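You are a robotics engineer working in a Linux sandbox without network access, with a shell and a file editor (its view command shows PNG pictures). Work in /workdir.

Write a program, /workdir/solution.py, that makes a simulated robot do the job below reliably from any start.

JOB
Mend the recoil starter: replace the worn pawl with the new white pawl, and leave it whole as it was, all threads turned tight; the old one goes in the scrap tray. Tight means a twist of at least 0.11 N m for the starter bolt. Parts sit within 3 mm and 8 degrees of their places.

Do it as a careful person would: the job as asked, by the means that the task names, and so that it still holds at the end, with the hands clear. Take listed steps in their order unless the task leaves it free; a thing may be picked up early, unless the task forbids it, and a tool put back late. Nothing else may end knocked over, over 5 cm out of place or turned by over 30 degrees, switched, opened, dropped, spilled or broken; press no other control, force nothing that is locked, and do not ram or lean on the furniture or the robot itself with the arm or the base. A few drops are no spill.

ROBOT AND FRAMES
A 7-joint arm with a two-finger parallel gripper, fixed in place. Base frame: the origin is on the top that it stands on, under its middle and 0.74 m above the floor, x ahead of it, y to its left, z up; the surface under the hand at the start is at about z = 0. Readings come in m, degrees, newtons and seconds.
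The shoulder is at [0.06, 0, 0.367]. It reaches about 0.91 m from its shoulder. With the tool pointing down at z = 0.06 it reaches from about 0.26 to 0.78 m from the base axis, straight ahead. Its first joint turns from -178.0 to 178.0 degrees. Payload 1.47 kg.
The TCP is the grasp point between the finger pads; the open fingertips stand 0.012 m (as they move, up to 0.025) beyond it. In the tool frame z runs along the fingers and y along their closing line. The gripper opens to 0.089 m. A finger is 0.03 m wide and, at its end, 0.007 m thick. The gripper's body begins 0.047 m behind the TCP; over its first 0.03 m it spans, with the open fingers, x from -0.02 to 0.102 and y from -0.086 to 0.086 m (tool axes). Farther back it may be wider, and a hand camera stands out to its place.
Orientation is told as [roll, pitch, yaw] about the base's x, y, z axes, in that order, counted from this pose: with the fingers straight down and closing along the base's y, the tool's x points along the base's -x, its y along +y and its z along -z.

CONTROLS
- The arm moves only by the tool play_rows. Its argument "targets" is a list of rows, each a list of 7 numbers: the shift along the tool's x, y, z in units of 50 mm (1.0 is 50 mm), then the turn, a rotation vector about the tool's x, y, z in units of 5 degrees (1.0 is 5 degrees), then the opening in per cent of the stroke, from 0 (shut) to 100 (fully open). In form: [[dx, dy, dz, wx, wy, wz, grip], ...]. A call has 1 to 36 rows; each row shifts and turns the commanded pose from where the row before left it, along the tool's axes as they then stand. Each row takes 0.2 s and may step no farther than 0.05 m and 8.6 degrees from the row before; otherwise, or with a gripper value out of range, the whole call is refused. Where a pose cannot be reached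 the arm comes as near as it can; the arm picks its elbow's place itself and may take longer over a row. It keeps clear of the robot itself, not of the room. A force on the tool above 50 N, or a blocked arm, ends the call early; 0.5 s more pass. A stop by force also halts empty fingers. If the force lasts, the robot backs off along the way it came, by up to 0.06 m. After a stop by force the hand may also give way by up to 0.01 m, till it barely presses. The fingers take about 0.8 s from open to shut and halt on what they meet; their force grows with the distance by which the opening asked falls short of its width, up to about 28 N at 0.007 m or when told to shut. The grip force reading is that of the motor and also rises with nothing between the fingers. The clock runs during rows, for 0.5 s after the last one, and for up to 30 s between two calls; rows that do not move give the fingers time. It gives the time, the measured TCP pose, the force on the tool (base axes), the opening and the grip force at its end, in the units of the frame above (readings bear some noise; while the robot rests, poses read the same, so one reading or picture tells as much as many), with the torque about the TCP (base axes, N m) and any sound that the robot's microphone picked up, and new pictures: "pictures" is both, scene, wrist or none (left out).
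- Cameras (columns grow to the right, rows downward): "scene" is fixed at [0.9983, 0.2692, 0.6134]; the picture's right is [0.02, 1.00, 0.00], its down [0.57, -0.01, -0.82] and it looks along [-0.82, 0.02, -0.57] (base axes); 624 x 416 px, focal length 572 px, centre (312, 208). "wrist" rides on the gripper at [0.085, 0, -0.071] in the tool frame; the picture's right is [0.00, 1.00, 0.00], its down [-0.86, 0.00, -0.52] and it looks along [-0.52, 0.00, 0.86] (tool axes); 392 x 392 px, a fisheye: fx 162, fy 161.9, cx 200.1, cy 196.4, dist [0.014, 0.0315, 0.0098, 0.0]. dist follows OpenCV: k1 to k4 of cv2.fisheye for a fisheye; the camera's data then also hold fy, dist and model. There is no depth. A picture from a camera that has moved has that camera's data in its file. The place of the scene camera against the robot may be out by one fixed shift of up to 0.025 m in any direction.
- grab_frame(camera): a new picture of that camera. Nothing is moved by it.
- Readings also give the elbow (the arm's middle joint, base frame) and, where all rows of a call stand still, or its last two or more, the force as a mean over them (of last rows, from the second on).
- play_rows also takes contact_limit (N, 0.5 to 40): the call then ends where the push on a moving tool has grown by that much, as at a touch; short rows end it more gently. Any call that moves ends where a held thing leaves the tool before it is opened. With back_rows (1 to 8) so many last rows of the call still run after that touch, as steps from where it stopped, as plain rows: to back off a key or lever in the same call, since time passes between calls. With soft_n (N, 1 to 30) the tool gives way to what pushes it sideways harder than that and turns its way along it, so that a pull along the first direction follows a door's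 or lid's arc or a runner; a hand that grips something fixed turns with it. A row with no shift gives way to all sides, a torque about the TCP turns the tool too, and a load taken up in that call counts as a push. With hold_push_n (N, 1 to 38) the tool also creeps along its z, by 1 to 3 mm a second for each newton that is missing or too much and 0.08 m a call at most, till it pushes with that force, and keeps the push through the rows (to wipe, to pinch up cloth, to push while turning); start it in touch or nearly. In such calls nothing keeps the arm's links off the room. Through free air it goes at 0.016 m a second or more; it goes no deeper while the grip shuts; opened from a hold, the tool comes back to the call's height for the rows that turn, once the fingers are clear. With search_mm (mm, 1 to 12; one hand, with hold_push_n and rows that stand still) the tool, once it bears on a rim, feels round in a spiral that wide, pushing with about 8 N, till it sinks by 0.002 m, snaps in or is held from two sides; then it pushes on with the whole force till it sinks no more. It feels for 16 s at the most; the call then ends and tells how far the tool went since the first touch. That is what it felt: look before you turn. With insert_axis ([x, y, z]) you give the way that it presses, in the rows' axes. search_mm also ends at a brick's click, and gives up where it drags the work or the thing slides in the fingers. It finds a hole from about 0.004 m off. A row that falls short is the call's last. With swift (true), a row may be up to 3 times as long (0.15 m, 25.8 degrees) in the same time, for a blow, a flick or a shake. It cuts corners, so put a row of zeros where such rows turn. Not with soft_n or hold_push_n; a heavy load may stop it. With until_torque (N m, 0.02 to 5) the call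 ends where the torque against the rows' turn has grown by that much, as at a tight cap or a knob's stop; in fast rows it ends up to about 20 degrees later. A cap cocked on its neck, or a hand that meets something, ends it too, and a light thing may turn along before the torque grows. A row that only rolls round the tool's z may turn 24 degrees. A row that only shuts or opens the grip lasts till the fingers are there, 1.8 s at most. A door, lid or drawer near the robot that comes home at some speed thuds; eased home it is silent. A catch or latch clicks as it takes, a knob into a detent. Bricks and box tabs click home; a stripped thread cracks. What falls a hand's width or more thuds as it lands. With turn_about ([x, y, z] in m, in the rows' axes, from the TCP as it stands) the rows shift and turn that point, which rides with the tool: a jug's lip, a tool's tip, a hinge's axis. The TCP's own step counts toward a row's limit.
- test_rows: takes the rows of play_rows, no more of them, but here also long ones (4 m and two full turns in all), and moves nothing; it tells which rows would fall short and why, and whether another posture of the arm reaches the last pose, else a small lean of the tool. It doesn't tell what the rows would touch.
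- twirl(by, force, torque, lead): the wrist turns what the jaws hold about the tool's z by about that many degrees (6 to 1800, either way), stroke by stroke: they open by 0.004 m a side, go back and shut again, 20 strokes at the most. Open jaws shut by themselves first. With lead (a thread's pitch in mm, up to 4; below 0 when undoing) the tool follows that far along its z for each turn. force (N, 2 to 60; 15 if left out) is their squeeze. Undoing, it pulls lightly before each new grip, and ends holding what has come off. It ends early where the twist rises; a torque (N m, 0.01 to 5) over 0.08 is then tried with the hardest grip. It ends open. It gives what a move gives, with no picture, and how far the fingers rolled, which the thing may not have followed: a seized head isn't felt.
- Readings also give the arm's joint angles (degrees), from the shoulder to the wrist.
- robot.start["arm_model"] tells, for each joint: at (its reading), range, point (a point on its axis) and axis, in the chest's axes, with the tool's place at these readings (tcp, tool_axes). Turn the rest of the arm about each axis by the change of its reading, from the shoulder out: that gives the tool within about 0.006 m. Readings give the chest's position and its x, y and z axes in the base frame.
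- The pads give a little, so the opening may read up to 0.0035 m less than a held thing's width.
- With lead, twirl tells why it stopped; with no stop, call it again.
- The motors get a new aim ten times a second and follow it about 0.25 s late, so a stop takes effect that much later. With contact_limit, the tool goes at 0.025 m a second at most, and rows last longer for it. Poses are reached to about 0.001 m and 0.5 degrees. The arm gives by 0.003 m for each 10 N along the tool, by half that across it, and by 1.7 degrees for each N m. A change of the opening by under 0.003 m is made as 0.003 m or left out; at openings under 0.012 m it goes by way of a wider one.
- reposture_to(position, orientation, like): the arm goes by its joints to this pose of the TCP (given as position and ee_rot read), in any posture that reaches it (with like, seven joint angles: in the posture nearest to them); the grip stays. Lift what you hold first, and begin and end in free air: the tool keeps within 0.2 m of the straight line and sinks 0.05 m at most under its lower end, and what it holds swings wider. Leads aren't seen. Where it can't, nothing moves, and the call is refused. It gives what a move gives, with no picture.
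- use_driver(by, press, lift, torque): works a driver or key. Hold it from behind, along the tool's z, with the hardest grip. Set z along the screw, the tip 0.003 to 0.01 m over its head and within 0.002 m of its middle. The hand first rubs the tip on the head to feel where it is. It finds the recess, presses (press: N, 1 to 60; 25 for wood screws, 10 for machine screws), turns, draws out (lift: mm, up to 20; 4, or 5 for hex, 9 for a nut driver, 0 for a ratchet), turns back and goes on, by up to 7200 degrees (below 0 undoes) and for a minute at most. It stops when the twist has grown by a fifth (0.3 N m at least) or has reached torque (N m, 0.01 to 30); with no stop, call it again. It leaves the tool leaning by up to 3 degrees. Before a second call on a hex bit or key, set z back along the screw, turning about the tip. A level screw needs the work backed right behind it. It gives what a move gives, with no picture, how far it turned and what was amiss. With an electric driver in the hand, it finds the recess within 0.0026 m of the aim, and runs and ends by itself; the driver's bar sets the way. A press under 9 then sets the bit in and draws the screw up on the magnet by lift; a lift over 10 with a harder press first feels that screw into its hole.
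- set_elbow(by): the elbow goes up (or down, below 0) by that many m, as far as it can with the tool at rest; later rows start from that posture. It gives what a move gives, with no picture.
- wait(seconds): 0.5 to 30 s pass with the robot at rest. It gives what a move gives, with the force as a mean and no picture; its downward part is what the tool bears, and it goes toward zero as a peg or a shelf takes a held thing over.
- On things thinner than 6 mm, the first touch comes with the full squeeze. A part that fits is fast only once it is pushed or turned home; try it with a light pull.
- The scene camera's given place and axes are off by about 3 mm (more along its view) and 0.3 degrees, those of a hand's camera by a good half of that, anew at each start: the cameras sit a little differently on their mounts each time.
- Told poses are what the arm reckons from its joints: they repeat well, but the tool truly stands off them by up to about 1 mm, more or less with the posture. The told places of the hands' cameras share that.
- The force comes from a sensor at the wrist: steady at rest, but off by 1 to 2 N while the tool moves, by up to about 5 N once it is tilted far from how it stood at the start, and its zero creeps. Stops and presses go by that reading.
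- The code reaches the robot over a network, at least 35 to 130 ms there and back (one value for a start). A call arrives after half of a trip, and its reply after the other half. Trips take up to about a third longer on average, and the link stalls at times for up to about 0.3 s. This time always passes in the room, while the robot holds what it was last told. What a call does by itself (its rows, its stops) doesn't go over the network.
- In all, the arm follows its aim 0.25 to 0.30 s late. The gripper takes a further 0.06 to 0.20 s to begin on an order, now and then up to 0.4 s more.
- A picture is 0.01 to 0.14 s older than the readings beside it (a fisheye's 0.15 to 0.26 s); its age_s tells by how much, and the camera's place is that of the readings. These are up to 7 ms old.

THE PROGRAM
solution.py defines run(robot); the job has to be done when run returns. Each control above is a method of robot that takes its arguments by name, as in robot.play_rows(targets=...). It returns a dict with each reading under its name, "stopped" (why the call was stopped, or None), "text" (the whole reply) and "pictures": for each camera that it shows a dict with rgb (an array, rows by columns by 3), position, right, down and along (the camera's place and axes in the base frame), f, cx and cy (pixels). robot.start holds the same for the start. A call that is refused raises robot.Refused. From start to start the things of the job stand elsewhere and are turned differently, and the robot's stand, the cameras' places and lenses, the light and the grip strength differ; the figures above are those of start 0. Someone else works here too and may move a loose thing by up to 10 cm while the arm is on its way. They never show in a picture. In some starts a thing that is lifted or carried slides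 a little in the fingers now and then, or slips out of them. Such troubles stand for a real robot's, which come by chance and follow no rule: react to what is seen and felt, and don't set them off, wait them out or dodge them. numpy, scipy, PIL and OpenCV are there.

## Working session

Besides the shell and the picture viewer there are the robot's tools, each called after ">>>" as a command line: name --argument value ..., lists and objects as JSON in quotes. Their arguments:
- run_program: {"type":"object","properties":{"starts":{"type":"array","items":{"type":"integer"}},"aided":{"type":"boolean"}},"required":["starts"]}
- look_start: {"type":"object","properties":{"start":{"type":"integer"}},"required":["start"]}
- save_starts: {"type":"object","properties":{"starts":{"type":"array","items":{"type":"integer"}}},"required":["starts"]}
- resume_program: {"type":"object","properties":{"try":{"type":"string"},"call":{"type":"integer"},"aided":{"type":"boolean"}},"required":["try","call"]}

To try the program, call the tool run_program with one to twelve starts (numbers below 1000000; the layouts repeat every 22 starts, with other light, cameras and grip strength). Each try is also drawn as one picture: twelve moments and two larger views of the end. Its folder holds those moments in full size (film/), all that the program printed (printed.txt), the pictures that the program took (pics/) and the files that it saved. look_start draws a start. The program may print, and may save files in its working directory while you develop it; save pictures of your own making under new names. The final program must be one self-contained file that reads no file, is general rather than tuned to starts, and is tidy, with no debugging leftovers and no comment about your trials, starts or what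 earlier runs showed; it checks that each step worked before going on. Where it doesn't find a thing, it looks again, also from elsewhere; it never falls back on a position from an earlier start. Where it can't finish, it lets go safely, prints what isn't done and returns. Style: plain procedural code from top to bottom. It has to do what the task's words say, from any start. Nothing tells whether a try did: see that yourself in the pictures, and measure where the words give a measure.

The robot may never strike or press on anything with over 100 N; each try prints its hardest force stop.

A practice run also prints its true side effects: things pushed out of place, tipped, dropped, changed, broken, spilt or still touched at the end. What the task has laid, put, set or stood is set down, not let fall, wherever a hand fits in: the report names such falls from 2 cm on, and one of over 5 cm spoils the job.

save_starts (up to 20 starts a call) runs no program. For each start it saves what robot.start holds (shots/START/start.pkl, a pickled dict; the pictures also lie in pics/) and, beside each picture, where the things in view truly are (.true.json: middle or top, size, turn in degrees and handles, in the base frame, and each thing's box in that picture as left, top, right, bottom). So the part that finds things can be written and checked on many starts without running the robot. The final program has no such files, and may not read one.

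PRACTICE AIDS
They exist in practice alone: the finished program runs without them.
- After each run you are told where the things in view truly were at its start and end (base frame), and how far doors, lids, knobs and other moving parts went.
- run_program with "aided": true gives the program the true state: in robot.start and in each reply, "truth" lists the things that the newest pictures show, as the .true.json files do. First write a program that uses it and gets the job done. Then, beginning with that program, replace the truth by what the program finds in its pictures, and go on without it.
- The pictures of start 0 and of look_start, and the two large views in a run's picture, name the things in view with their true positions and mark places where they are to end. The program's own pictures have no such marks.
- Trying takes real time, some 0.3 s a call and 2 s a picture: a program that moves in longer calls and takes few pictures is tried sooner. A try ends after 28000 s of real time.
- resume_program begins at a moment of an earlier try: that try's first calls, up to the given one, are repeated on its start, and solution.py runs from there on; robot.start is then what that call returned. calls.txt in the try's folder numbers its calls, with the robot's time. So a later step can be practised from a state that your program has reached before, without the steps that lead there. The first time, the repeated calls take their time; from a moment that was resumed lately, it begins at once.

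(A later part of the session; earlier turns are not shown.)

View /workdir/pics/s0.png

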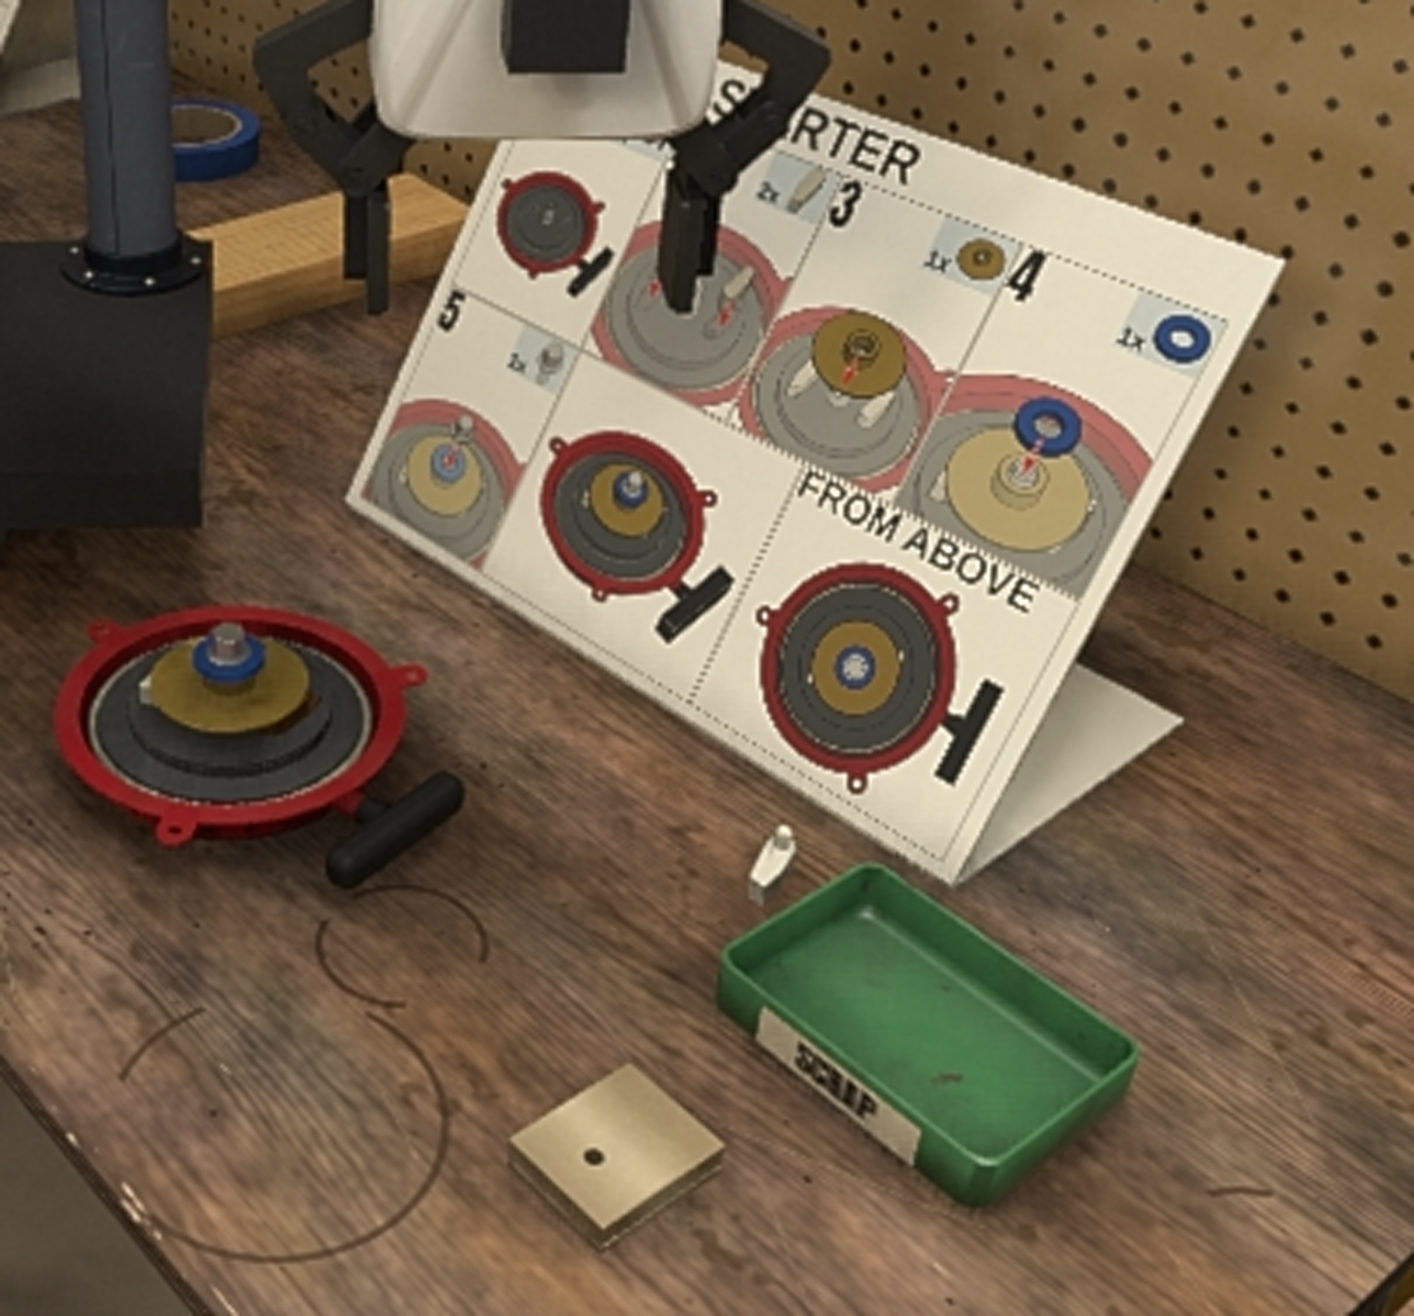

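View /workdir/pics/m0.png

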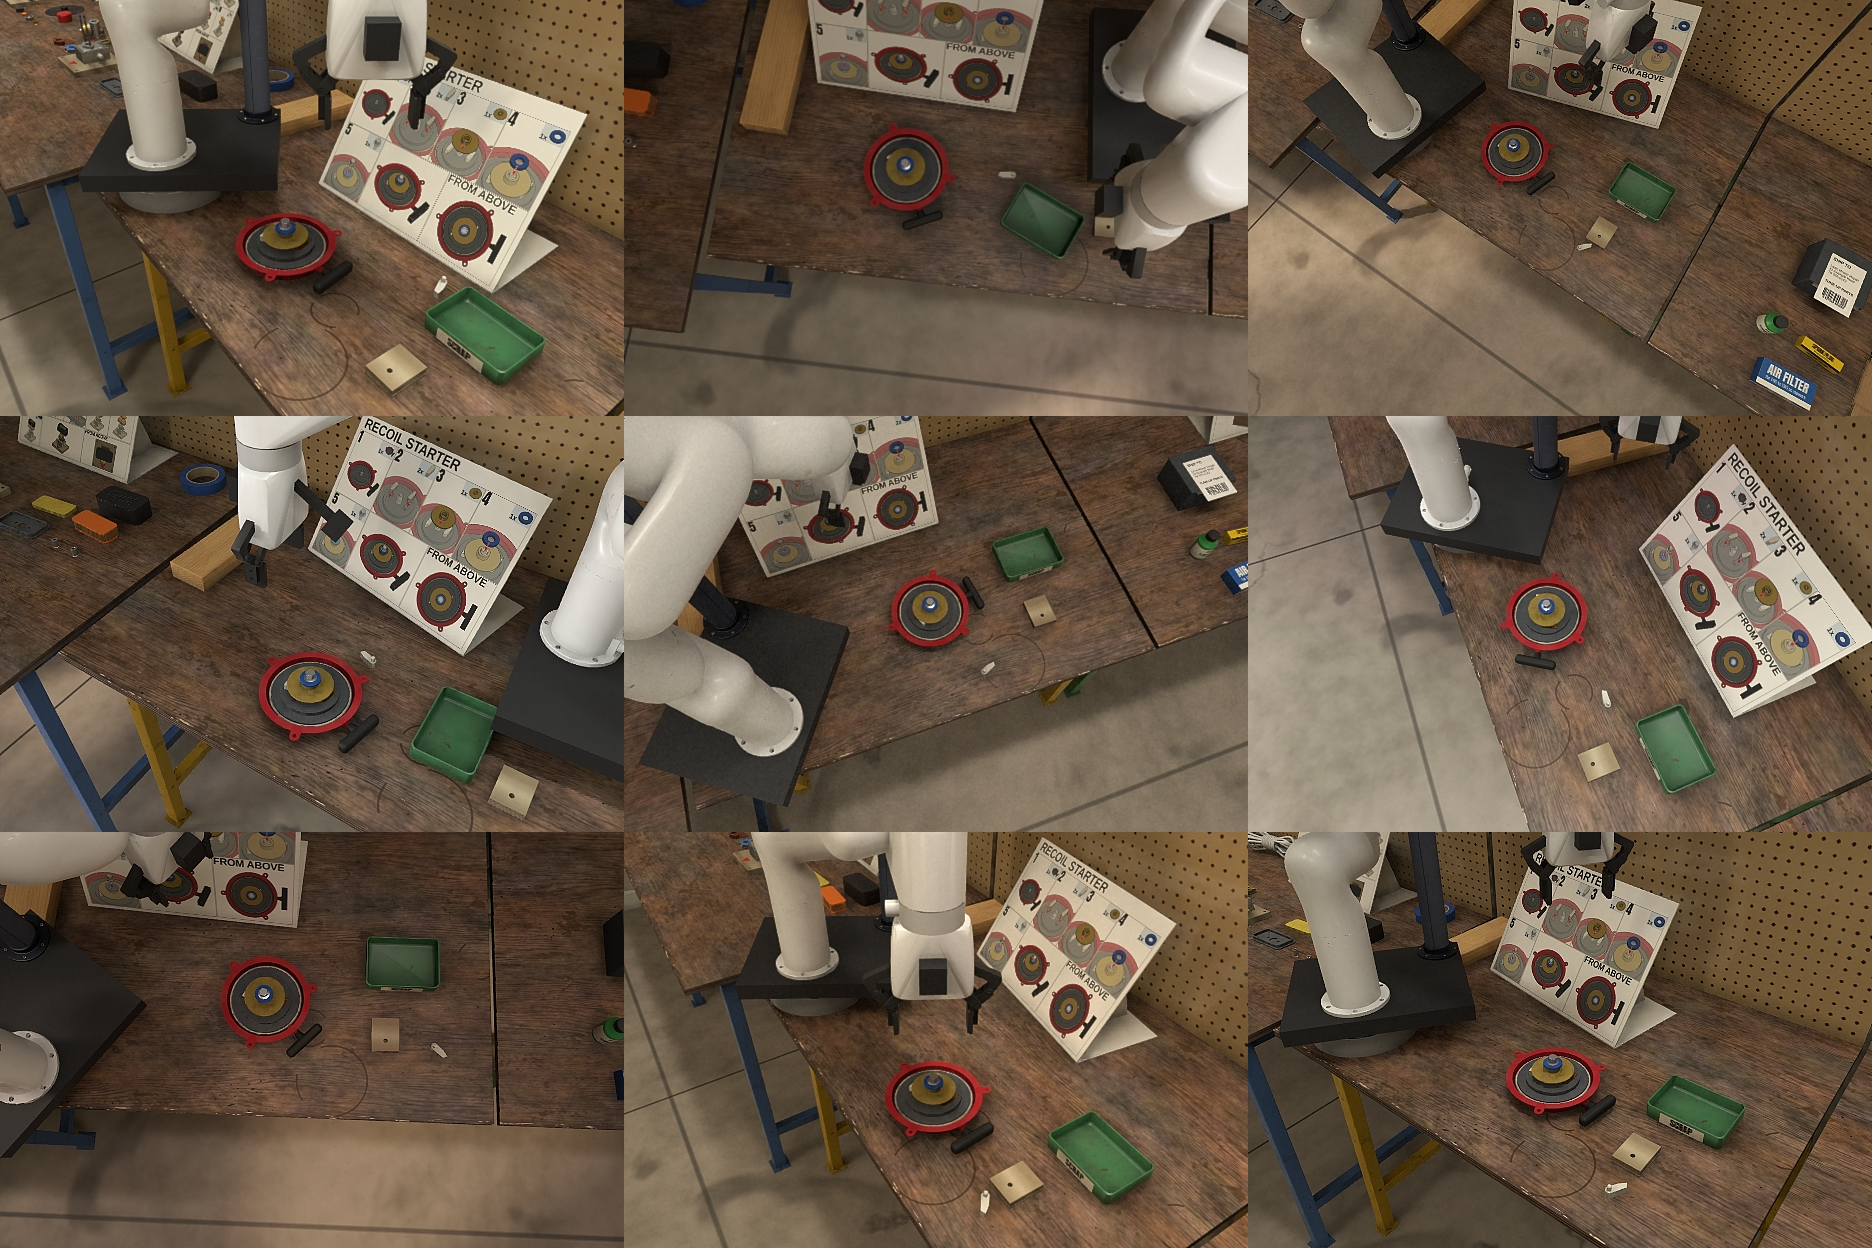

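View /workdir/pics/m1.png

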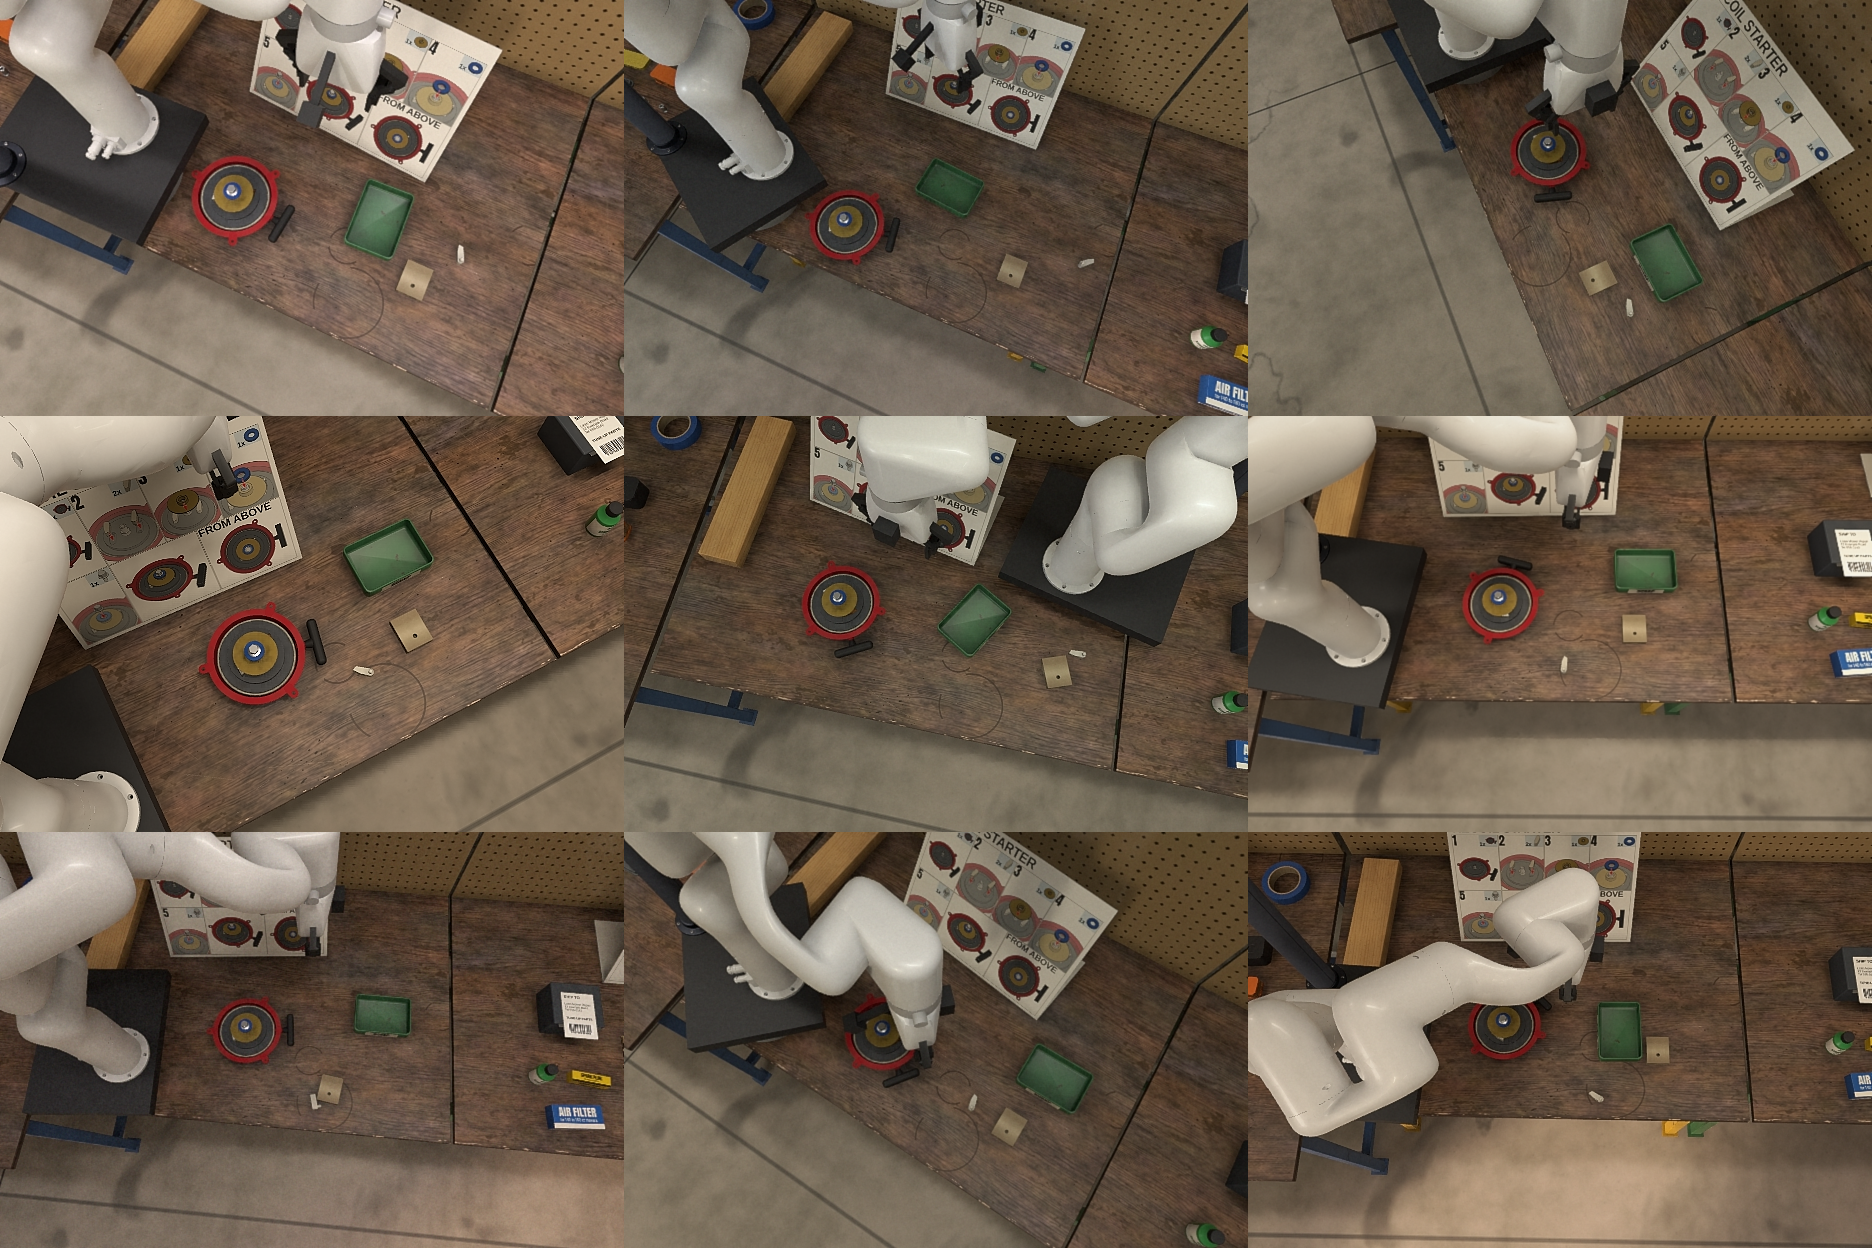

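```bash
cd /workdir; mkdir -p dev; cat > dev/lib0.py <<'E'
import numpy as np, cv2, pickle, json
from scipy.spatial.transform import Rotation as Rot
R0 = np.diag([-1.0, 1.0, -1.0])
S = {}
def rz(a): return Rot.from_euler('z', a, degrees=True).as_matrix()
def ry(a): return Rot.from_euler('y', a, degrees=True).as_matrix()
def rx(a): return Rot.from_euler('x', a, degrees=True).as_matrix()
def down(yaw, tilt=0): return rz(yaw) @ R0 @ ry(tilt)
def note(r):
    S['r'] = r
    S['p'] = np.array(r['position'], float)
    S['R'] = Rot.from_euler('xyz', r['ee_rot'], degrees=True).as_matrix() @ R0
    return r
def show(tag=''):
    r = S['r']
    print(tag, 't', r['time'], 'p', r['position'], 'rot', r['ee_rot'], 'F', r['contact_force'], 'M', r['moment'], 'w', r['width'], 'ff', r['finger_force'], 'q', r['joint angles'], 'stop', r['stopped'])
def rows_to(p, R, grip, step=0.04, turn=7.5, p0=None, Ra=None):
    p0 = S['p'] if p0 is None else p0
    Ra = S['R'] if Ra is None else Ra
    w = Rot.from_matrix(Ra.T @ R).as_rotvec(degrees=True)
    d = np.asarray(p) - p0
    n = int(max(1, np.ceil(np.linalg.norm(d) / step), np.ceil(np.linalg.norm(w) / turn)))
    rows = []
    for i in range(n):
        Ri = Ra @ Rot.from_rotvec(w * i / n, degrees=True).as_matrix()
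        rows.append([*(Ri.T @ d / n / 0.05), *(w / n / 5), grip])
    return [[float(v) for v in r] for r in rows]
def move(robot, p, R=None, grip=None, step=0.04, **kw):
    if R is None: R = S['R']
    if grip is not None: S['g'] = grip
    rows = rows_to(p, R, S['g'], step)
    while rows:
        r = note(robot.play_rows(targets=rows[:36], **kw)); rows = rows[36:]
        if r['stopped']: break
    return r
def grip(robot, g, n=1):
    S['g'] = g
    return note(robot.play_rows(targets=[[0, 0, 0, 0, 0, 0, g]] * n))
def truth(r):
    t = r.get('truth')
    return {x['name']: x for x in t} if isinstance(t, list) else t
E
cat > dev/e1.py <<'E'
def run(robot):
    note(robot.start); S['g'] = 100
    print(robot.start['truth'])
    b = np.array([0.238, 0.231, 0.0])
    r = note(robot.reposture_to(position=[0.3, 0.28, 0.25], orientation=[0, 0, 180], like=[40, 0, 0, 110, 0, 66, 40])); show('rep'); print(r['text'])
    for yaw in (180, 270, 135):
        R = down(yaw)
        move(robot, b + [0, 0, 0.11], R); show('above')
        r = robot.grab_frame(camera='wrist'); print(r.keys()); print(r['text']); print(r.get('truth'))
    move(robot, b + [0, 0, 0.2], down(180))
    w = np.array([0.332, 0.476, 0.0])
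    move(robot, w + [0, 0, 0.15], down(180))
    for yaw in (180, 150, 120):
        move(robot, w + [0, 0, 0.045], down(yaw)); show('pawl')
        robot.grab_frame(camera='wrist')
    robot.grab_frame(camera='scene')
    move(robot, w + [0, 0, 0.15], down(180))
    k = np.array([0.492, 0.382, 0.0])
    move(robot, k + [0, 0, 0.15], down(180))
    move(robot, k + [0, 0, 0.05], down(180)); show('block')
    robot.grab_frame(camera='wrist')
    f = np.array([0.42, 0.28, 0.0])
    move(robot, f + [0, 0, 0.06], down(180))
    for g in (100, 75, 50, 35, 20, 10, 0):
        move(robot, f + [0, 0, 0.035], down(180)); grip(robot, g); show('g%d' % g)
        robot.grab_frame(camera='wrist')
        r = move(robot, f + [0, 0, 0.005], down(180), step=0.002, contact_limit=3); show('touch'); print(r['text'])
        note(robot.wait(seconds=0.5)); show('wait')
    move(robot, f + [0, 0, 0.1], down(180))
E
cat dev/lib0.py dev/e1.py > solution.py; python3 - <<'E'
import pickle
for s in range(20):
    d=pickle.load(open(f'/workdir/shots/{s}/start.pkl','rb')); print(s,d['position'],d['joint angles'],d['elbow'],d['chest position'], d['width'])
E
```

```text
0 [0.4154, 0.3354, 0.3456] [36.3, 3.0, 7.2, 110.4, -0.4, 66.7, -136.3] [0.1098, 0.0453, 0.6571] [0.0002, -0.0001, 0.367] 0.0889
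1 [0.1682, 0.3277, 0.3074] [64.8, -23.2, 6.3, 142.9, 2.9, 60.3, -110.7] [0.026, -0.0588, 0.657] [0.0, -0.0001, 0.367] 0.0887
2 [0.4369, 0.3073, 0.3521] [32.6, 2.2, 6.7, 110.2, -0.3, 67.5, -140.7] [0.1101, 0.039, 0.6582] [-0.0, -0.0002, 0.3671] 0.0888
3 [0.4736, 0.2469, 0.2783] [10.0, 5.6, 21.4, 119.0, -2.5, 55.8, -147.3] [0.1331, 0.032, 0.654] [0.0001, 0.0, 0.3673] 0.0887
4 [0.0953, 0.4034, 0.2528] [79.2, -6.6, 5.7, 137.3, 0.9, 49.3, -95.7] [0.0581, 0.0191, 0.6642] [-0.0, 0.0001, 0.3669] 0.089
5 [-0.0192, 0.3764, 0.2611] [95.3, -11.3, 6.4, 140.5, 1.6, 50.8, -79.4] [0.0551, -0.007, 0.6649] [-0.0, -0.0003, 0.367] 0.0887
6 [0.1425, 0.3863, 0.3086] [71.1, -13.1, 6.5, 133.8, 1.7, 59.2, -103.4] [0.049, -0.0131, 0.664] [0.0002, 0.0, 0.3671] 0.0889
7 [0.4716, 0.251, 0.2724] [9.6, 6.2, 22.3, 119.5, -2.9, 54.8, -146.5] [0.135, 0.0332, 0.653] [0.0, 0.0002, 0.3669] 0.0888
8 [0.2435, 0.3818, 0.3485] [57.4, -9.5, 6.5, 123.6, 1.2, 65.9, -116.7] [0.057, 0.0059, 0.6651] [-0.0, 0.0001, 0.3671] 0.0888
9 [0.1512, -0.3839, 0.3499] [-80.9, -15.3, 3.9, 129.0, 1.2, 66.2, 102.3] [0.0589, 0.027, 0.6631] [-0.0001, -0.0, 0.3671] 0.0887
10 [0.4223, -0.1888, 0.3237] [-38.2, -11.4, 10.0, 129.5, 2.2, 61.8, 150.5] [0.06, 0.0121, 0.664] [-0.0002, -0.0, 0.367] 0.089
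11 [0.4565, 0.0755, 0.3253] [90.4, -39.3, -66.5, 127.8, -37.2, 74.0, -138.6] [0.109, -0.1688, 0.6072] [-0.0, 0.0, 0.367] 0.0888
12 [0.4341, 0.3109, 0.3153] [32.6, 3.9, 7.3, 114.4, -0.5, 61.8, -139.9] [0.1171, 0.0439, 0.6558] [-0.0001, 0.0001, 0.367] 0.0887
13 [0.2266, -0.2898, 0.2764] [-65.0, -23.1, 4.7, 148.2, 2.2, 54.8, 118.0] [0.036, 0.0621, 0.6571] [-0.0, -0.0002, 0.367] 0.0888
14 [0.4544, 0.2656, 0.2783] [20.7, 4.2, 13.5, 120.5, -1.2, 55.4, -145.2] [0.1228, 0.037, 0.6549] [0.0001, -0.0001, 0.367] 0.0888
15 [0.4882, 0.2166, 0.2741] [6.4, 5.6, 21.0, 119.8, -2.5, 55.0, -151.2] [0.135, 0.0269, 0.6541] [0.0, -0.0, 0.3669] 0.0889
16 [0.3195, -0.2392, 0.2612] [-47.6, -17.7, 4.9, 146.4, 1.9, 51.3, 135.9] [0.0369, 0.0321, 0.6618] [0.0, 0.0001, 0.367] 0.0887
17 [0.4425, 0.1353, 0.3159] [94.8, -32.3, -65.9, 129.2, -31.6, 68.7, -134.6] [0.119, -0.1341, 0.6258] [0.0, -0.0002, 0.3671] 0.0888
18 [0.2986, 0.3119, 0.3026] [46.1, -13.2, 6.2, 134.9, 1.6, 58.2, -128.6] [0.0453, -0.0081, 0.664] [0.0001, 0.0, 0.367] 0.0888
19 [0.241, -0.3612, 0.2789] [-67.7, -9.2, 4.2, 135.2, 0.8, 53.8, 116.0] [0.0651, -0.003, 0.6652] [0.0002, -0.0002, 0.3669] 0.0887
```

>>> run_program --starts '[0]' --aided true

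```text
start 0: the program ran to its end; ended at 70 s after 57 calls; force stops 0; side effects: none; picture: runs/002_start0/film.png
truly, at the start (base frame, m): recoil starter middle [0.244, 0.237, 0.031], turned 45.0 degrees; white pawl middle [0.332, 0.476, 0.011], turned 60.0 degrees; guide plate middle [0.238, 0.231, 0.051], turned 45.0 degrees; brake washer middle [0.238, 0.231, 0.059], turned 45.0 degrees; starter bolt middle [0.238, 0.231, 0.057], turned 45.0 degrees; worn pawl middle [0.25, 0.26, 0.032], turned 45.0 degrees; scrap top [0.435, 0.513, 0.004], turned 36.0 degrees; pawl block middle [0.492, 0.382, 0.008], turned 36.0 degrees; scrap tray middle [0.435, 0.513, 0.015], turned 36.0 degrees; starter leaflet middle [0.118, 0.499, 0.133], turned 38.0 degrees
truly, at the end (base frame, m): recoil starter middle [0.244, 0.237, 0.031], turned 45.0 degrees; white pawl middle [0.332, 0.476, 0.011], turned 60.0 degrees; guide plate middle [0.238, 0.231, 0.051], turned 45.0 degrees; brake washer middle [0.238, 0.231, 0.059], turned 45.0 degrees; scrap top [0.435, 0.513, 0.004], turned 36.0 degrees; pawl block middle [0.492, 0.382, 0.008], turned 36.0 degrees; scrap tray middle [0.435, 0.513, 0.015], turned 36.0 degrees; starter leaflet middle [0.118, 0.499, 0.133], turned 38.0 degrees
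34.4, 0.0, 129.4, -0.7, 15.9, 39.0] stop None
g10 t 60.6 p [0.4205, 0.2803, 0.0345] rot [0.0, -0.2, -179.9] F [-0.1, 0.0, -0.2] M [0.01, -0.02, 0.01] w 0.008 ff 0.0 q [37.2, 32.9, 0.5, 129.4, -0.5, 17.8, 38.1] stop None
touch t 62.7 p [0.4204, 0.2799, 0.025] rot [0.0, -0.2, -179.9] F [-0.4, -0.1, 0.6] M [-0.01, -0.02, 0.01] w 0.008 ff 0.0 q [37.2, 34.5, 0.5, 129.0, -0.6, 16.6, 38.1] stop stopped in row 7: the force on the tool changed by as much as was asked; the commanded pose now lies on the row's line, as far along as the tool got
time: 62.7
position: [0.4204, 0.2799, 0.025]
ee_rot: [0.0, -0.2, -179.9]
contact_force: [-0.4, -0.1, 0.6]
moment: [-0.01, -0.02, 0.01]
width: 0.008
finger_force: 0.0
joint angles: [37.2, 34.5, 0.5, 129.0, -0.6, 16.6, 38.1]
elbow: [0.2261, 0.1271, 0.579]
joints allow a turn about the tool's z of: [180.0, -260.0]
chest position: [0.0002, -0.0001, 0.367]
chest axes: [[1.0, 0.0, 0.0], [0.0, 1.0, 0.0], [0.0, 0.0, 1.0]]
stopped in row 7: the force on the tool changed by as much as was asked; the commanded pose now lies on the row's line, as far along as the tool got
wait t 63.8 p [0.4204, 0.2799, 0.025] rot [0.0, -0.2, -179.9] F [-0.3, 0.0, 0.4] M [-0.01, -0.02, 0.0] w 0.008 ff 0.1 q [37.2, 34.6, 0.5, 129.0, -0.6, 16.6, 38.1] stop None
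g0 t 65.7 p [0.42, 0.2797, 0.0347] rot [-0.1, 0.0, -179.9] F [0.0, -0.1, 0.1] M [0.02, 0.01, 0.01] w 0.0 ff 22.4 q [37.2, 32.8, 0.5, 129.7, -0.5, 17.4, 38.1] stop None
touch t 67.7 p [0.4199, 0.2797, 0.0245] rot [-0.1, 0.0, -179.9] F [0.2, 0.1, 0.0] M [-0.01, 0.03, 0.01] w 0.0 ff 22.5 q [37.3, 34.6, 0.5, 129.2, -0.6, 16.2, 38.1] stop stopped in row 7: the force on the tool changed by as much as was asked; the commanded pose now lies on the row's line, as far along as the tool got
time: 67.7
position: [0.4199, 0.2797, 0.0245]
ee_rot: [-0.1, 0.0, -179.9]
contact_force: [0.2, 0.1, 0.0]
moment: [-0.01, 0.03, 0.01]
width: 0.0
finger_force: 22.5
joint angles: [37.3, 34.6, 0.5, 129.2, -0.6, 16.2, 38.1]
elbow: [0.227, 0.127, 0.578]
joints allow a turn about the tool's z of: [180.0, -260.0]
chest position: [0.0002, -0.0001, 0.367]
chest axes: [[1.0, 0.0, 0.0], [0.0, 1.0, 0.0], [0.0, 0.0, 1.0]]
stopped in row 7: the force on the tool changed by as much as was asked; the commanded pose now lies on the row's line, as far along as the tool got
wait t 68.8 p [0.4199, 0.2797, 0.0246] rot [-0.1, 0.0, -179.9] F [0.2, 0.1, -0.1] M [-0.02, 0.03, 0.01] w 0.0 ff 22.5 q [37.3, 34.6, 0.5, 129.2, -0.6, 16.2, 38.1] stop None
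```

```bash
cd /workdir; ls runs/002_start0 runs/002_start0/pics; grep -E "^(rep|above|pawl|block|g[0-9]|touch|wait|dict)" runs/002_start0/printed.txt | cut -c1-220; sed -n 1,40p runs/002_start0/printed.txt | cut -c1-400 | tail -38; head -5 runs/002_start0/calls.txt | cut -c1-300
```

```text
runs/002_start0:
calls.txt
film
film.png
pics
printed.txt
solution.py

runs/002_start0/pics:
000_scene.json
000_scene.png
000_wrist.json
000_wrist.png
004_wrist.json
004_wrist.png
006_wrist.json
006_wrist.png
009_wrist.json
009_wrist.png
014_wrist.json
014_wrist.png
016_wrist.json
016_wrist.png
018_wrist.json
018_wrist.png
019_scene.json
019_scene.png
024_wrist.json
024_wrist.png
028_wrist.json
028_wrist.png
034_wrist.json
034_wrist.png
040_wrist.json
040_wrist.png
046_wrist.json
046_wrist.png
052_wrist.json
052_wrist.png
058_wrist.json
058_wrist.png
064_wrist.json
064_wrist.png
rep t 4.4 p [0.2998, 0.2795, 0.25] rot [0.0, -0.1, 180.0] F [0.0, 0.0, 0.2] M [0.0, 0.0, 0.01] w 0.0889 ff 0.1 q [41.4, -13.4, 7.8, 144.5, 2.5, 48.8, 47.4] stop None
above t 6.0 p [0.238, 0.2316, 0.11] rot [0.0, -0.1, -179.9] F [0.3, 0.0, -0.1] M [0.01, 0.04, 0.0] w 0.0889 ff 0.1 q [41.6, -2.1, 11.2, 165.0, 1.5, 17.1, 51.2] stop None
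dict_keys(['stopped', 'text', 'taken', 'truth', 'pictures'])
above t 9.1 p [0.2382, 0.2318, 0.1096] rot [0.2, 0.0, -90.2] F [0.2, -0.1, 0.1] M [0.02, 0.03, 0.01] w 0.0889 ff 0.1 q [44.2, -1.9, 8.5, 165.1, 0.6, 16.7, -37.6] stop None
dict_keys(['stopped', 'text', 'taken', 'truth', 'pictures'])
above t 13.4 p [0.2385, 0.2313, 0.1098] rot [0.1, 0.0, 134.8] F [0.1, 0.0, 0.1] M [0.02, 0.02, 0.01] w 0.0889 ff 0.0 q [36.9, -2.0, 15.9, 165.0, 1.8, 17.1, 96.3] stop None
dict_keys(['stopped', 'text', 'taken', 'truth', 'pictures'])
pawl t 19.6 p [0.3319, 0.4766, 0.0446] rot [0.0, -0.2, -179.8] F [0.0, 0.4, 0.2] M [-0.06, 0.01, 0.01] w 0.0889 ff 0.0 q [55.7, 42.1, 4.5, 108.0, -5.8, 30.2, 63.9] stop None
pawl t 22.1 p [0.3317, 0.4764, 0.0442] rot [-0.1, 0.0, 149.8] F [0.1, 0.1, 0.3] M [-0.02, 0.02, 0.01] w 0.0889 ff 0.2 q [62.0, 42.0, -1.7, 108.3, 2.2, 29.6, 89.0] stop None
pawl t 23.6 p [0.3326, 0.4755, 0.0451] rot [-0.1, -0.1, 119.9] F [0.1, 0.3, 0.3] M [-0.04, 0.02, 0.01] w 0.0889 ff 0.1 q [67.7, 42.0, -7.6, 108.4, 10.2, 30.0, 113.3] stop None
block t 29.1 p [0.4924, 0.3809, 0.0491] rot [0.0, 0.2, 179.7] F [0.0, 0.0, 0.0] M [0.02, 0.0, 0.01] w 0.0889 ff 0.1 q [40.9, 45.0, 0.5, 101.2, -0.8, 33.7, 42.2] stop None
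g100 t 32.6 p [0.4196, 0.2798, 0.0345] rot [-0.1, -0.3, -179.8] F [0.1, -0.2, 0.3] M [0.01, 0.03, 0.01] w 0.0889 ff 0.2 q [36.9, 32.9, 0.8, 129.5, -0.6, 17.7, 38.0] stop None
touch t 35.9 p [0.42, 0.2804, 0.0122] rot [0.0, -0.3, -179.8] F [-0.3, -0.2, 0.9] M [-0.06, -0.02, 0.0] w 0.0889 ff 0.7 q [37.1, 36.8, 0.6, 128.2, -0.7, 15.2, 38.1] stop stopped in row 13: the force on the tool changed b
wait t 37.0 p [0.42, 0.2806, 0.0122] rot [-0.1, -0.3, -179.8] F [0.0, 0.1, 0.5] M [-0.04, 0.0, 0.01] w 0.0889 ff 0.1 q [37.0, 36.8, 0.7, 128.2, -0.7, 15.2, 38.0] stop None
g75 t 39.2 p [0.4192, 0.2799, 0.035] rot [0.3, 0.3, 179.9] F [0.0, -0.1, 0.0] M [0.03, 0.01, 0.02] w 0.0669 ff 0.0 q [38.2, 32.7, -0.2, 129.9, -0.9, 17.4, 39.0] stop None
touch t 41.9 p [0.4197, 0.2798, 0.0197] rot [0.2, 0.3, 179.9] F [0.2, 0.0, 0.7] M [0.01, 0.02, 0.01] w 0.0669 ff 0.0 q [38.1, 35.4, -0.2, 129.0, -0.9, 15.5, 38.9] stop stopped in row 10: the force on the tool changed by 
wait t 42.9 p [0.4197, 0.2798, 0.0197] rot [0.2, 0.3, 179.9] F [0.4, 0.0, 0.7] M [0.01, 0.04, 0.0] w 0.0669 ff 0.2 q [38.1, 35.4, -0.2, 129.0, -0.9, 15.5, 39.0] stop None
g50 t 45.0 p [0.4198, 0.2797, 0.0348] rot [0.0, -0.2, -179.9] F [-0.1, -0.1, 0.0] M [0.01, 0.0, 0.01] w 0.0448 ff 0.0 q [37.2, 32.8, 0.6, 129.6, -0.6, 17.7, 38.1] stop None
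touch t 47.1 p [0.42, 0.2793, 0.0237] rot [0.0, -0.2, -179.9] F [0.0, 0.1, 0.2] M [-0.01, 0.01, 0.01] w 0.0448 ff 0.0 q [37.2, 34.8, 0.5, 129.0, -0.6, 16.4, 38.0] stop stopped in row 8: the force on the tool changed by a
wait t 48.2 p [0.42, 0.2794, 0.0237] rot [0.0, -0.2, -179.9] F [0.0, 0.1, 0.2] M [-0.02, 0.01, 0.01] w 0.0448 ff 0.1 q [37.2, 34.8, 0.5, 128.9, -0.6, 16.4, 38.0] stop None
g35 t 50.1 p [0.4199, 0.2804, 0.0347] rot [0.0, -0.2, -179.9] F [0.0, 0.0, 0.1] M [0.01, 0.02, 0.0] w 0.0308 ff 0.1 q [37.2, 32.9, 0.5, 129.5, -0.6, 17.7, 38.1] stop None
touch t 52.2 p [0.4205, 0.28, 0.0249] rot [0.0, -0.2, -179.9] F [0.0, -0.2, 0.8] M [0.0, 0.04, 0.01] w 0.0308 ff 0.3 q [37.2, 34.6, 0.5, 129.0, -0.6, 16.6, 38.1] stop stopped in row 7: the force on the tool changed by as
wait t 53.2 p [0.4205, 0.28, 0.0249] rot [0.0, -0.2, -179.9] F [0.0, -0.1, 0.4] M [-0.01, 0.02, 0.0] w 0.0308 ff 0.2 q [37.2, 34.6, 0.5, 128.9, -0.6, 16.6, 38.1] stop None
g20 t 55.4 p [0.42, 0.2801, 0.0349] rot [0.0, 0.3, 179.6] F [-0.1, 0.1, 0.1] M [-0.02, -0.02, 0.0] w 0.0179 ff 0.1 q [37.9, 32.8, 0.0, 129.8, -0.7, 17.1, 38.9] stop None
touch t 57.5 p [0.4197, 0.2805, 0.0254] rot [0.0, 0.3, 179.6] F [0.3, 0.4, 0.3] M [-0.04, 0.03, 0.0] w 0.0179 ff 0.1 q [38.0, 34.4, 0.0, 129.3, -0.7, 16.0, 39.0] stop stopped in row 7: the force on the tool changed by as
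wait t 58.6 p [0.4195, 0.2804, 0.0254] rot [0.0, 0.3, 179.6] F [0.3, 0.2, 0.3] M [-0.02, 0.03, 0.01] w 0.0179 ff 0.1 q [38.0, 34.4, 0.0, 129.4, -0.7, 15.9, 39.0] stop None
g10 t 60.6 p [0.4205, 0.2803, 0.0345] rot [0.0, -0.2, -179.9] F [-0.1, 0.0, -0.2] M [0.01, -0.02, 0.01] w 0.008 ff 0.0 q [37.2, 32.9, 0.5, 129.4, -0.5, 17.8, 38.1] stop None
touch t 62.7 p [0.4204, 0.2799, 0.025] rot [0.0, -0.2, -179.9] F [-0.4, -0.1, 0.6] M [-0.01, -0.02, 0.01] w 0.008 ff 0.0 q [37.2, 34.5, 0.5, 129.0, -0.6, 16.6, 38.1] stop stopped in row 7: the force on the tool changed b
wait t 63.8 p [0.4204, 0.2799, 0.025] rot [0.0, -0.2, -179.9] F [-0.3, 0.0, 0.4] M [-0.01, -0.02, 0.0] w 0.008 ff 0.1 q [37.2, 34.6, 0.5, 129.0, -0.6, 16.6, 38.1] stop None
g0 t 65.7 p [0.42, 0.2797, 0.0347] rot [-0.1, 0.0, -179.9] F [0.0, -0.1, 0.1] M [0.02, 0.01, 0.01] w 0.0 ff 22.4 q [37.2, 32.8, 0.5, 129.7, -0.5, 17.4, 38.1] stop None
touch t 67.7 p [0.4199, 0.2797, 0.0245] rot [-0.1, 0.0, -179.9] F [0.2, 0.1, 0.0] M [-0.01, 0.03, 0.01] w 0.0 ff 22.5 q [37.3, 34.6, 0.5, 129.2, -0.6, 16.2, 38.1] stop stopped in row 7: the force on the tool changed by a
wait t 68.8 p [0.4199, 0.2797, 0.0246] rot [-0.1, 0.0, -179.9] F [0.2, 0.1, -0.1] M [-0.02, 0.03, 0.01] w 0.0 ff 22.5 q [37.3, 34.6, 0.5, 129.2, -0.6, 16.2, 38.1] stop None
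time: 4.4
position: [0.2998, 0.2795, 0.25]
ee_rot: [0.0, -0.1, 180.0]
contact_force: [0.0, 0.0, 0.2]
moment: [0.0, 0.0, 0.01]
width: 0.0889
finger_force: 0.1
joint angles: [41.4, -13.4, 7.8, 144.5, 2.5, 48.8, 47.4]
elbow: [0.042, -0.006, 0.6642]
chest position: [0.0002, -0.0001, 0.367]
chest axes: [[1.0, 0.0, 0.0], [0.0, 1.0, 0.0], [0.0, 0.0, 1.0]]
above t 6.0 p [0.238, 0.2316, 0.11] rot [0.0, -0.1, -179.9] F [0.3, 0.0, -0.1] M [0.01, 0.04, 0.0] w 0.0889 ff 0.1 q [41.6, -2.1, 11.2, 165.0, 1.5, 17.1, 51.2] stop None
dict_keys(['stopped', 'text', 'taken', 'truth', 'pictures'])
taken
[{'name': 'recoil starter', 'centre': [0.244, 0.237, 0.031], 'size': [0.216, 0.175, 0.061], 'yaw': 45.0, 'tilt': 0, 'foot_top_z': [0.0, 0.061]}, {'name': 'white pawl', 'centre': [0.332, 0.476, 0.011], 'size': [0.012, 0.036, 0.022], 'yaw': 60.0, 'tilt': 180, 'foot_top_z': [0.0, 0.022]}, {'name': 'guide plate', 'centre': [0.238, 0.231, 0.051], 'size': [0.074, 0.076, 0.013], 'yaw': 45.0, 'tilt': 0, '
above t 9.1 p [0.2382, 0.2318, 0.1096] rot [0.2, 0.0, -90.2] F [0.2, -0.1, 0.1] M [0.02, 0.03, 0.01] w 0.0889 ff 0.1 q [44.2, -1.9, 8.5, 165.1, 0.6, 16.7, -37.6] stop None
dict_keys(['stopped', 'text', 'taken', 'truth', 'pictures'])
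taken
[{'name': 'recoil starter', 'centre': [0.244, 0.237, 0.031], 'size': [0.216, 0.175, 0.061], 'yaw': 45.0, 'tilt': 0, 'foot_top_z': [0.0, 0.061]}, {'name': 'white pawl', 'centre': [0.332, 0.476, 0.011], 'size': [0.012, 0.036, 0.022], 'yaw': 60.0, 'tilt': 180, 'foot_top_z': [0.0, 0.022]}, {'name': 'guide plate', 'centre': [0.238, 0.231, 0.051], 'size': [0.074, 0.076, 0.013], 'yaw': 45.0, 'tilt': 0, '
above t 13.4 p [0.2385, 0.2313, 0.1098] rot [0.1, 0.0, 134.8] F [0.1, 0.0, 0.1] M [0.02, 0.02, 0.01] w 0.0889 ff 0.0 q [36.9, -2.0, 15.9, 165.0, 1.8, 17.1, 96.3] stop None
dict_keys(['stopped', 'text', 'taken', 'truth', 'pictures'])
taken
[{'name': 'recoil starter', 'centre': [0.244, 0.237, 0.031], 'size': [0.216, 0.175, 0.061], 'yaw': 45.0, 'tilt': 0, 'foot_top_z': [0.0, 0.061]}, {'name': 'white pawl', 'centre': [0.226, 0.202, 0.032], 'size': [0.012, 0.036, 0.022], 'yaw': -135.0, 'tilt': 0, 'foot_top_z': [0.022, 0.043]}, {'name': 'white pawl', 'centre': [0.332, 0.476, 0.011], 'size': [0.012, 0.036, 0.022], 'yaw': 60.0, 'tilt': 180
pawl t 19.6 p [0.3319, 0.4766, 0.0446] rot [0.0, -0.2, -179.8] F [0.0, 0.4, 0.2] M [-0.06, 0.01, 0.01] w 0.0889 ff 0.0 q [55.7, 42.1, 4.5, 108.0, -5.8, 30.2, 63.9] stop None
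pawl t 22.1 p [0.3317, 0.4764, 0.0442] rot [-0.1, 0.0, 149.8] F [0.1, 0.1, 0.3] M [-0.02, 0.02, 0.01] w 0.0889 ff 0.2 q [62.0, 42.0, -1.7, 108.3, 2.2, 29.6, 89.0] stop None
pawl t 23.6 p [0.3326, 0.4755, 0.0451] rot [-0.1, -0.1, 119.9] F [0.1, 0.3, 0.3] M [-0.04, 0.02, 0.01] w 0.0889 ff 0.1 q [67.7, 42.0, -7.6, 108.4, 10.2, 30.0, 113.3] stop None
block t 29.1 p [0.4924, 0.3809, 0.0491] rot [0.0, 0.2, 179.7] F [0.0, 0.0, 0.0] M [0.02, 0.0, 0.01] w 0.0889 ff 0.1 q [40.9, 45.0, 0.5, 101.2, -0.8, 33.7, 42.2] stop None
g100 t 32.6 p [0.4196, 0.2798, 0.0345] rot [-0.1, -0.3, -179.8] F [0.1, -0.2, 0.3] M [0.01, 0.03, 0.01] w 0.0889 ff 0.2 q [36.9, 32.9, 0.8, 129.5, -0.6, 17.7, 38.0] stop None
touch t 35.9 p [0.42, 0.2804, 0.0122] rot [0.0, -0.3, -179.8] F [-0.3, -0.2, 0.9] M [-0.06, -0.02, 0.0] w 0.0889 ff 0.7 q [37.1, 36.8, 0.6, 128.2, -0.7, 15.2, 38.1] stop stopped in row 13: the force on the tool changed by as much as was asked; the commanded pose now lies on the row's line, as far along as the tool got
time: 35.9
position: [0.42, 0.2804, 0.0122]
ee_rot: [0.0, -0.3, -179.8]
contact_force: [-0.3, -0.2, 0.9]
moment: [-0.06, -0.02, 0.0]
width: 0.0889
finger_force: 0.7
joint angles: [37.1, 36.8, 0.6, 128.2, -0.7, 15.2, 38.1]
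elbow: [0.233, 0.1319, 0.57]
1 4.4 s reposture_to
2 6.0 s play_rows
3 6.0 s grab_frame
4 9.1 s play_rows
5 9.1 s grab_frame
```

```bash
cd /workdir; cat > dev/mos.py <<'E'
import sys, cv2, numpy as np
# mos.py out scale cols crop(x0,y0,x1,y1 or -) files...
out, sc, cols, crop = sys.argv[1], float(sys.argv[2]), int(sys.argv[3]), sys.argv[4]
ims=[]
for f in sys.argv[5:]:
    im=cv2.imread(f)
    if crop!='-':
        x0,y0,x1,y1=map(int,crop.split(',')); im=im[y0:y1,x0:x1]
    im=cv2.resize(im,None,fx=sc,fy=sc,interpolation=cv2.INTER_CUBIC if sc>=1 else cv2.INTER_AREA)
    cv2.putText(im,'/'.join(f.split('/')[-3::2])[:-4],(3,14),0,0.45,(0,255,255),1)
    ims.append(im)
H=max(i.shape[0] for i in ims);W=max(i.shape[1] for i in ims)
ims=[cv2.copyMakeBorder(i,0,H-i.shape[0],0,W-i.shape[1],0) for i in ims]
while len(ims)%cols: ims.append(np.zeros_like(ims[0]))
cv2.imwrite(out,np.vstack([np.hstack(ims[i:i+cols]) for i in range(0,len(ims),cols)]))
E
P=runs/002_start0/pics; python3 dev/mos.py pics/a.png 2.2 3 90,90,310,310 $P/004_wrist.png $P/006_wrist.png $P/009_wrist.png $P/014_wrist.png $P/018_wrist.png $P/024_wrist.png; python3 dev/mos.py pics/b.png 1.4 3 - $P/028_wrist.png $P/046_wrist.png $P/064_wrist.png
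```

```text
(no output)
```

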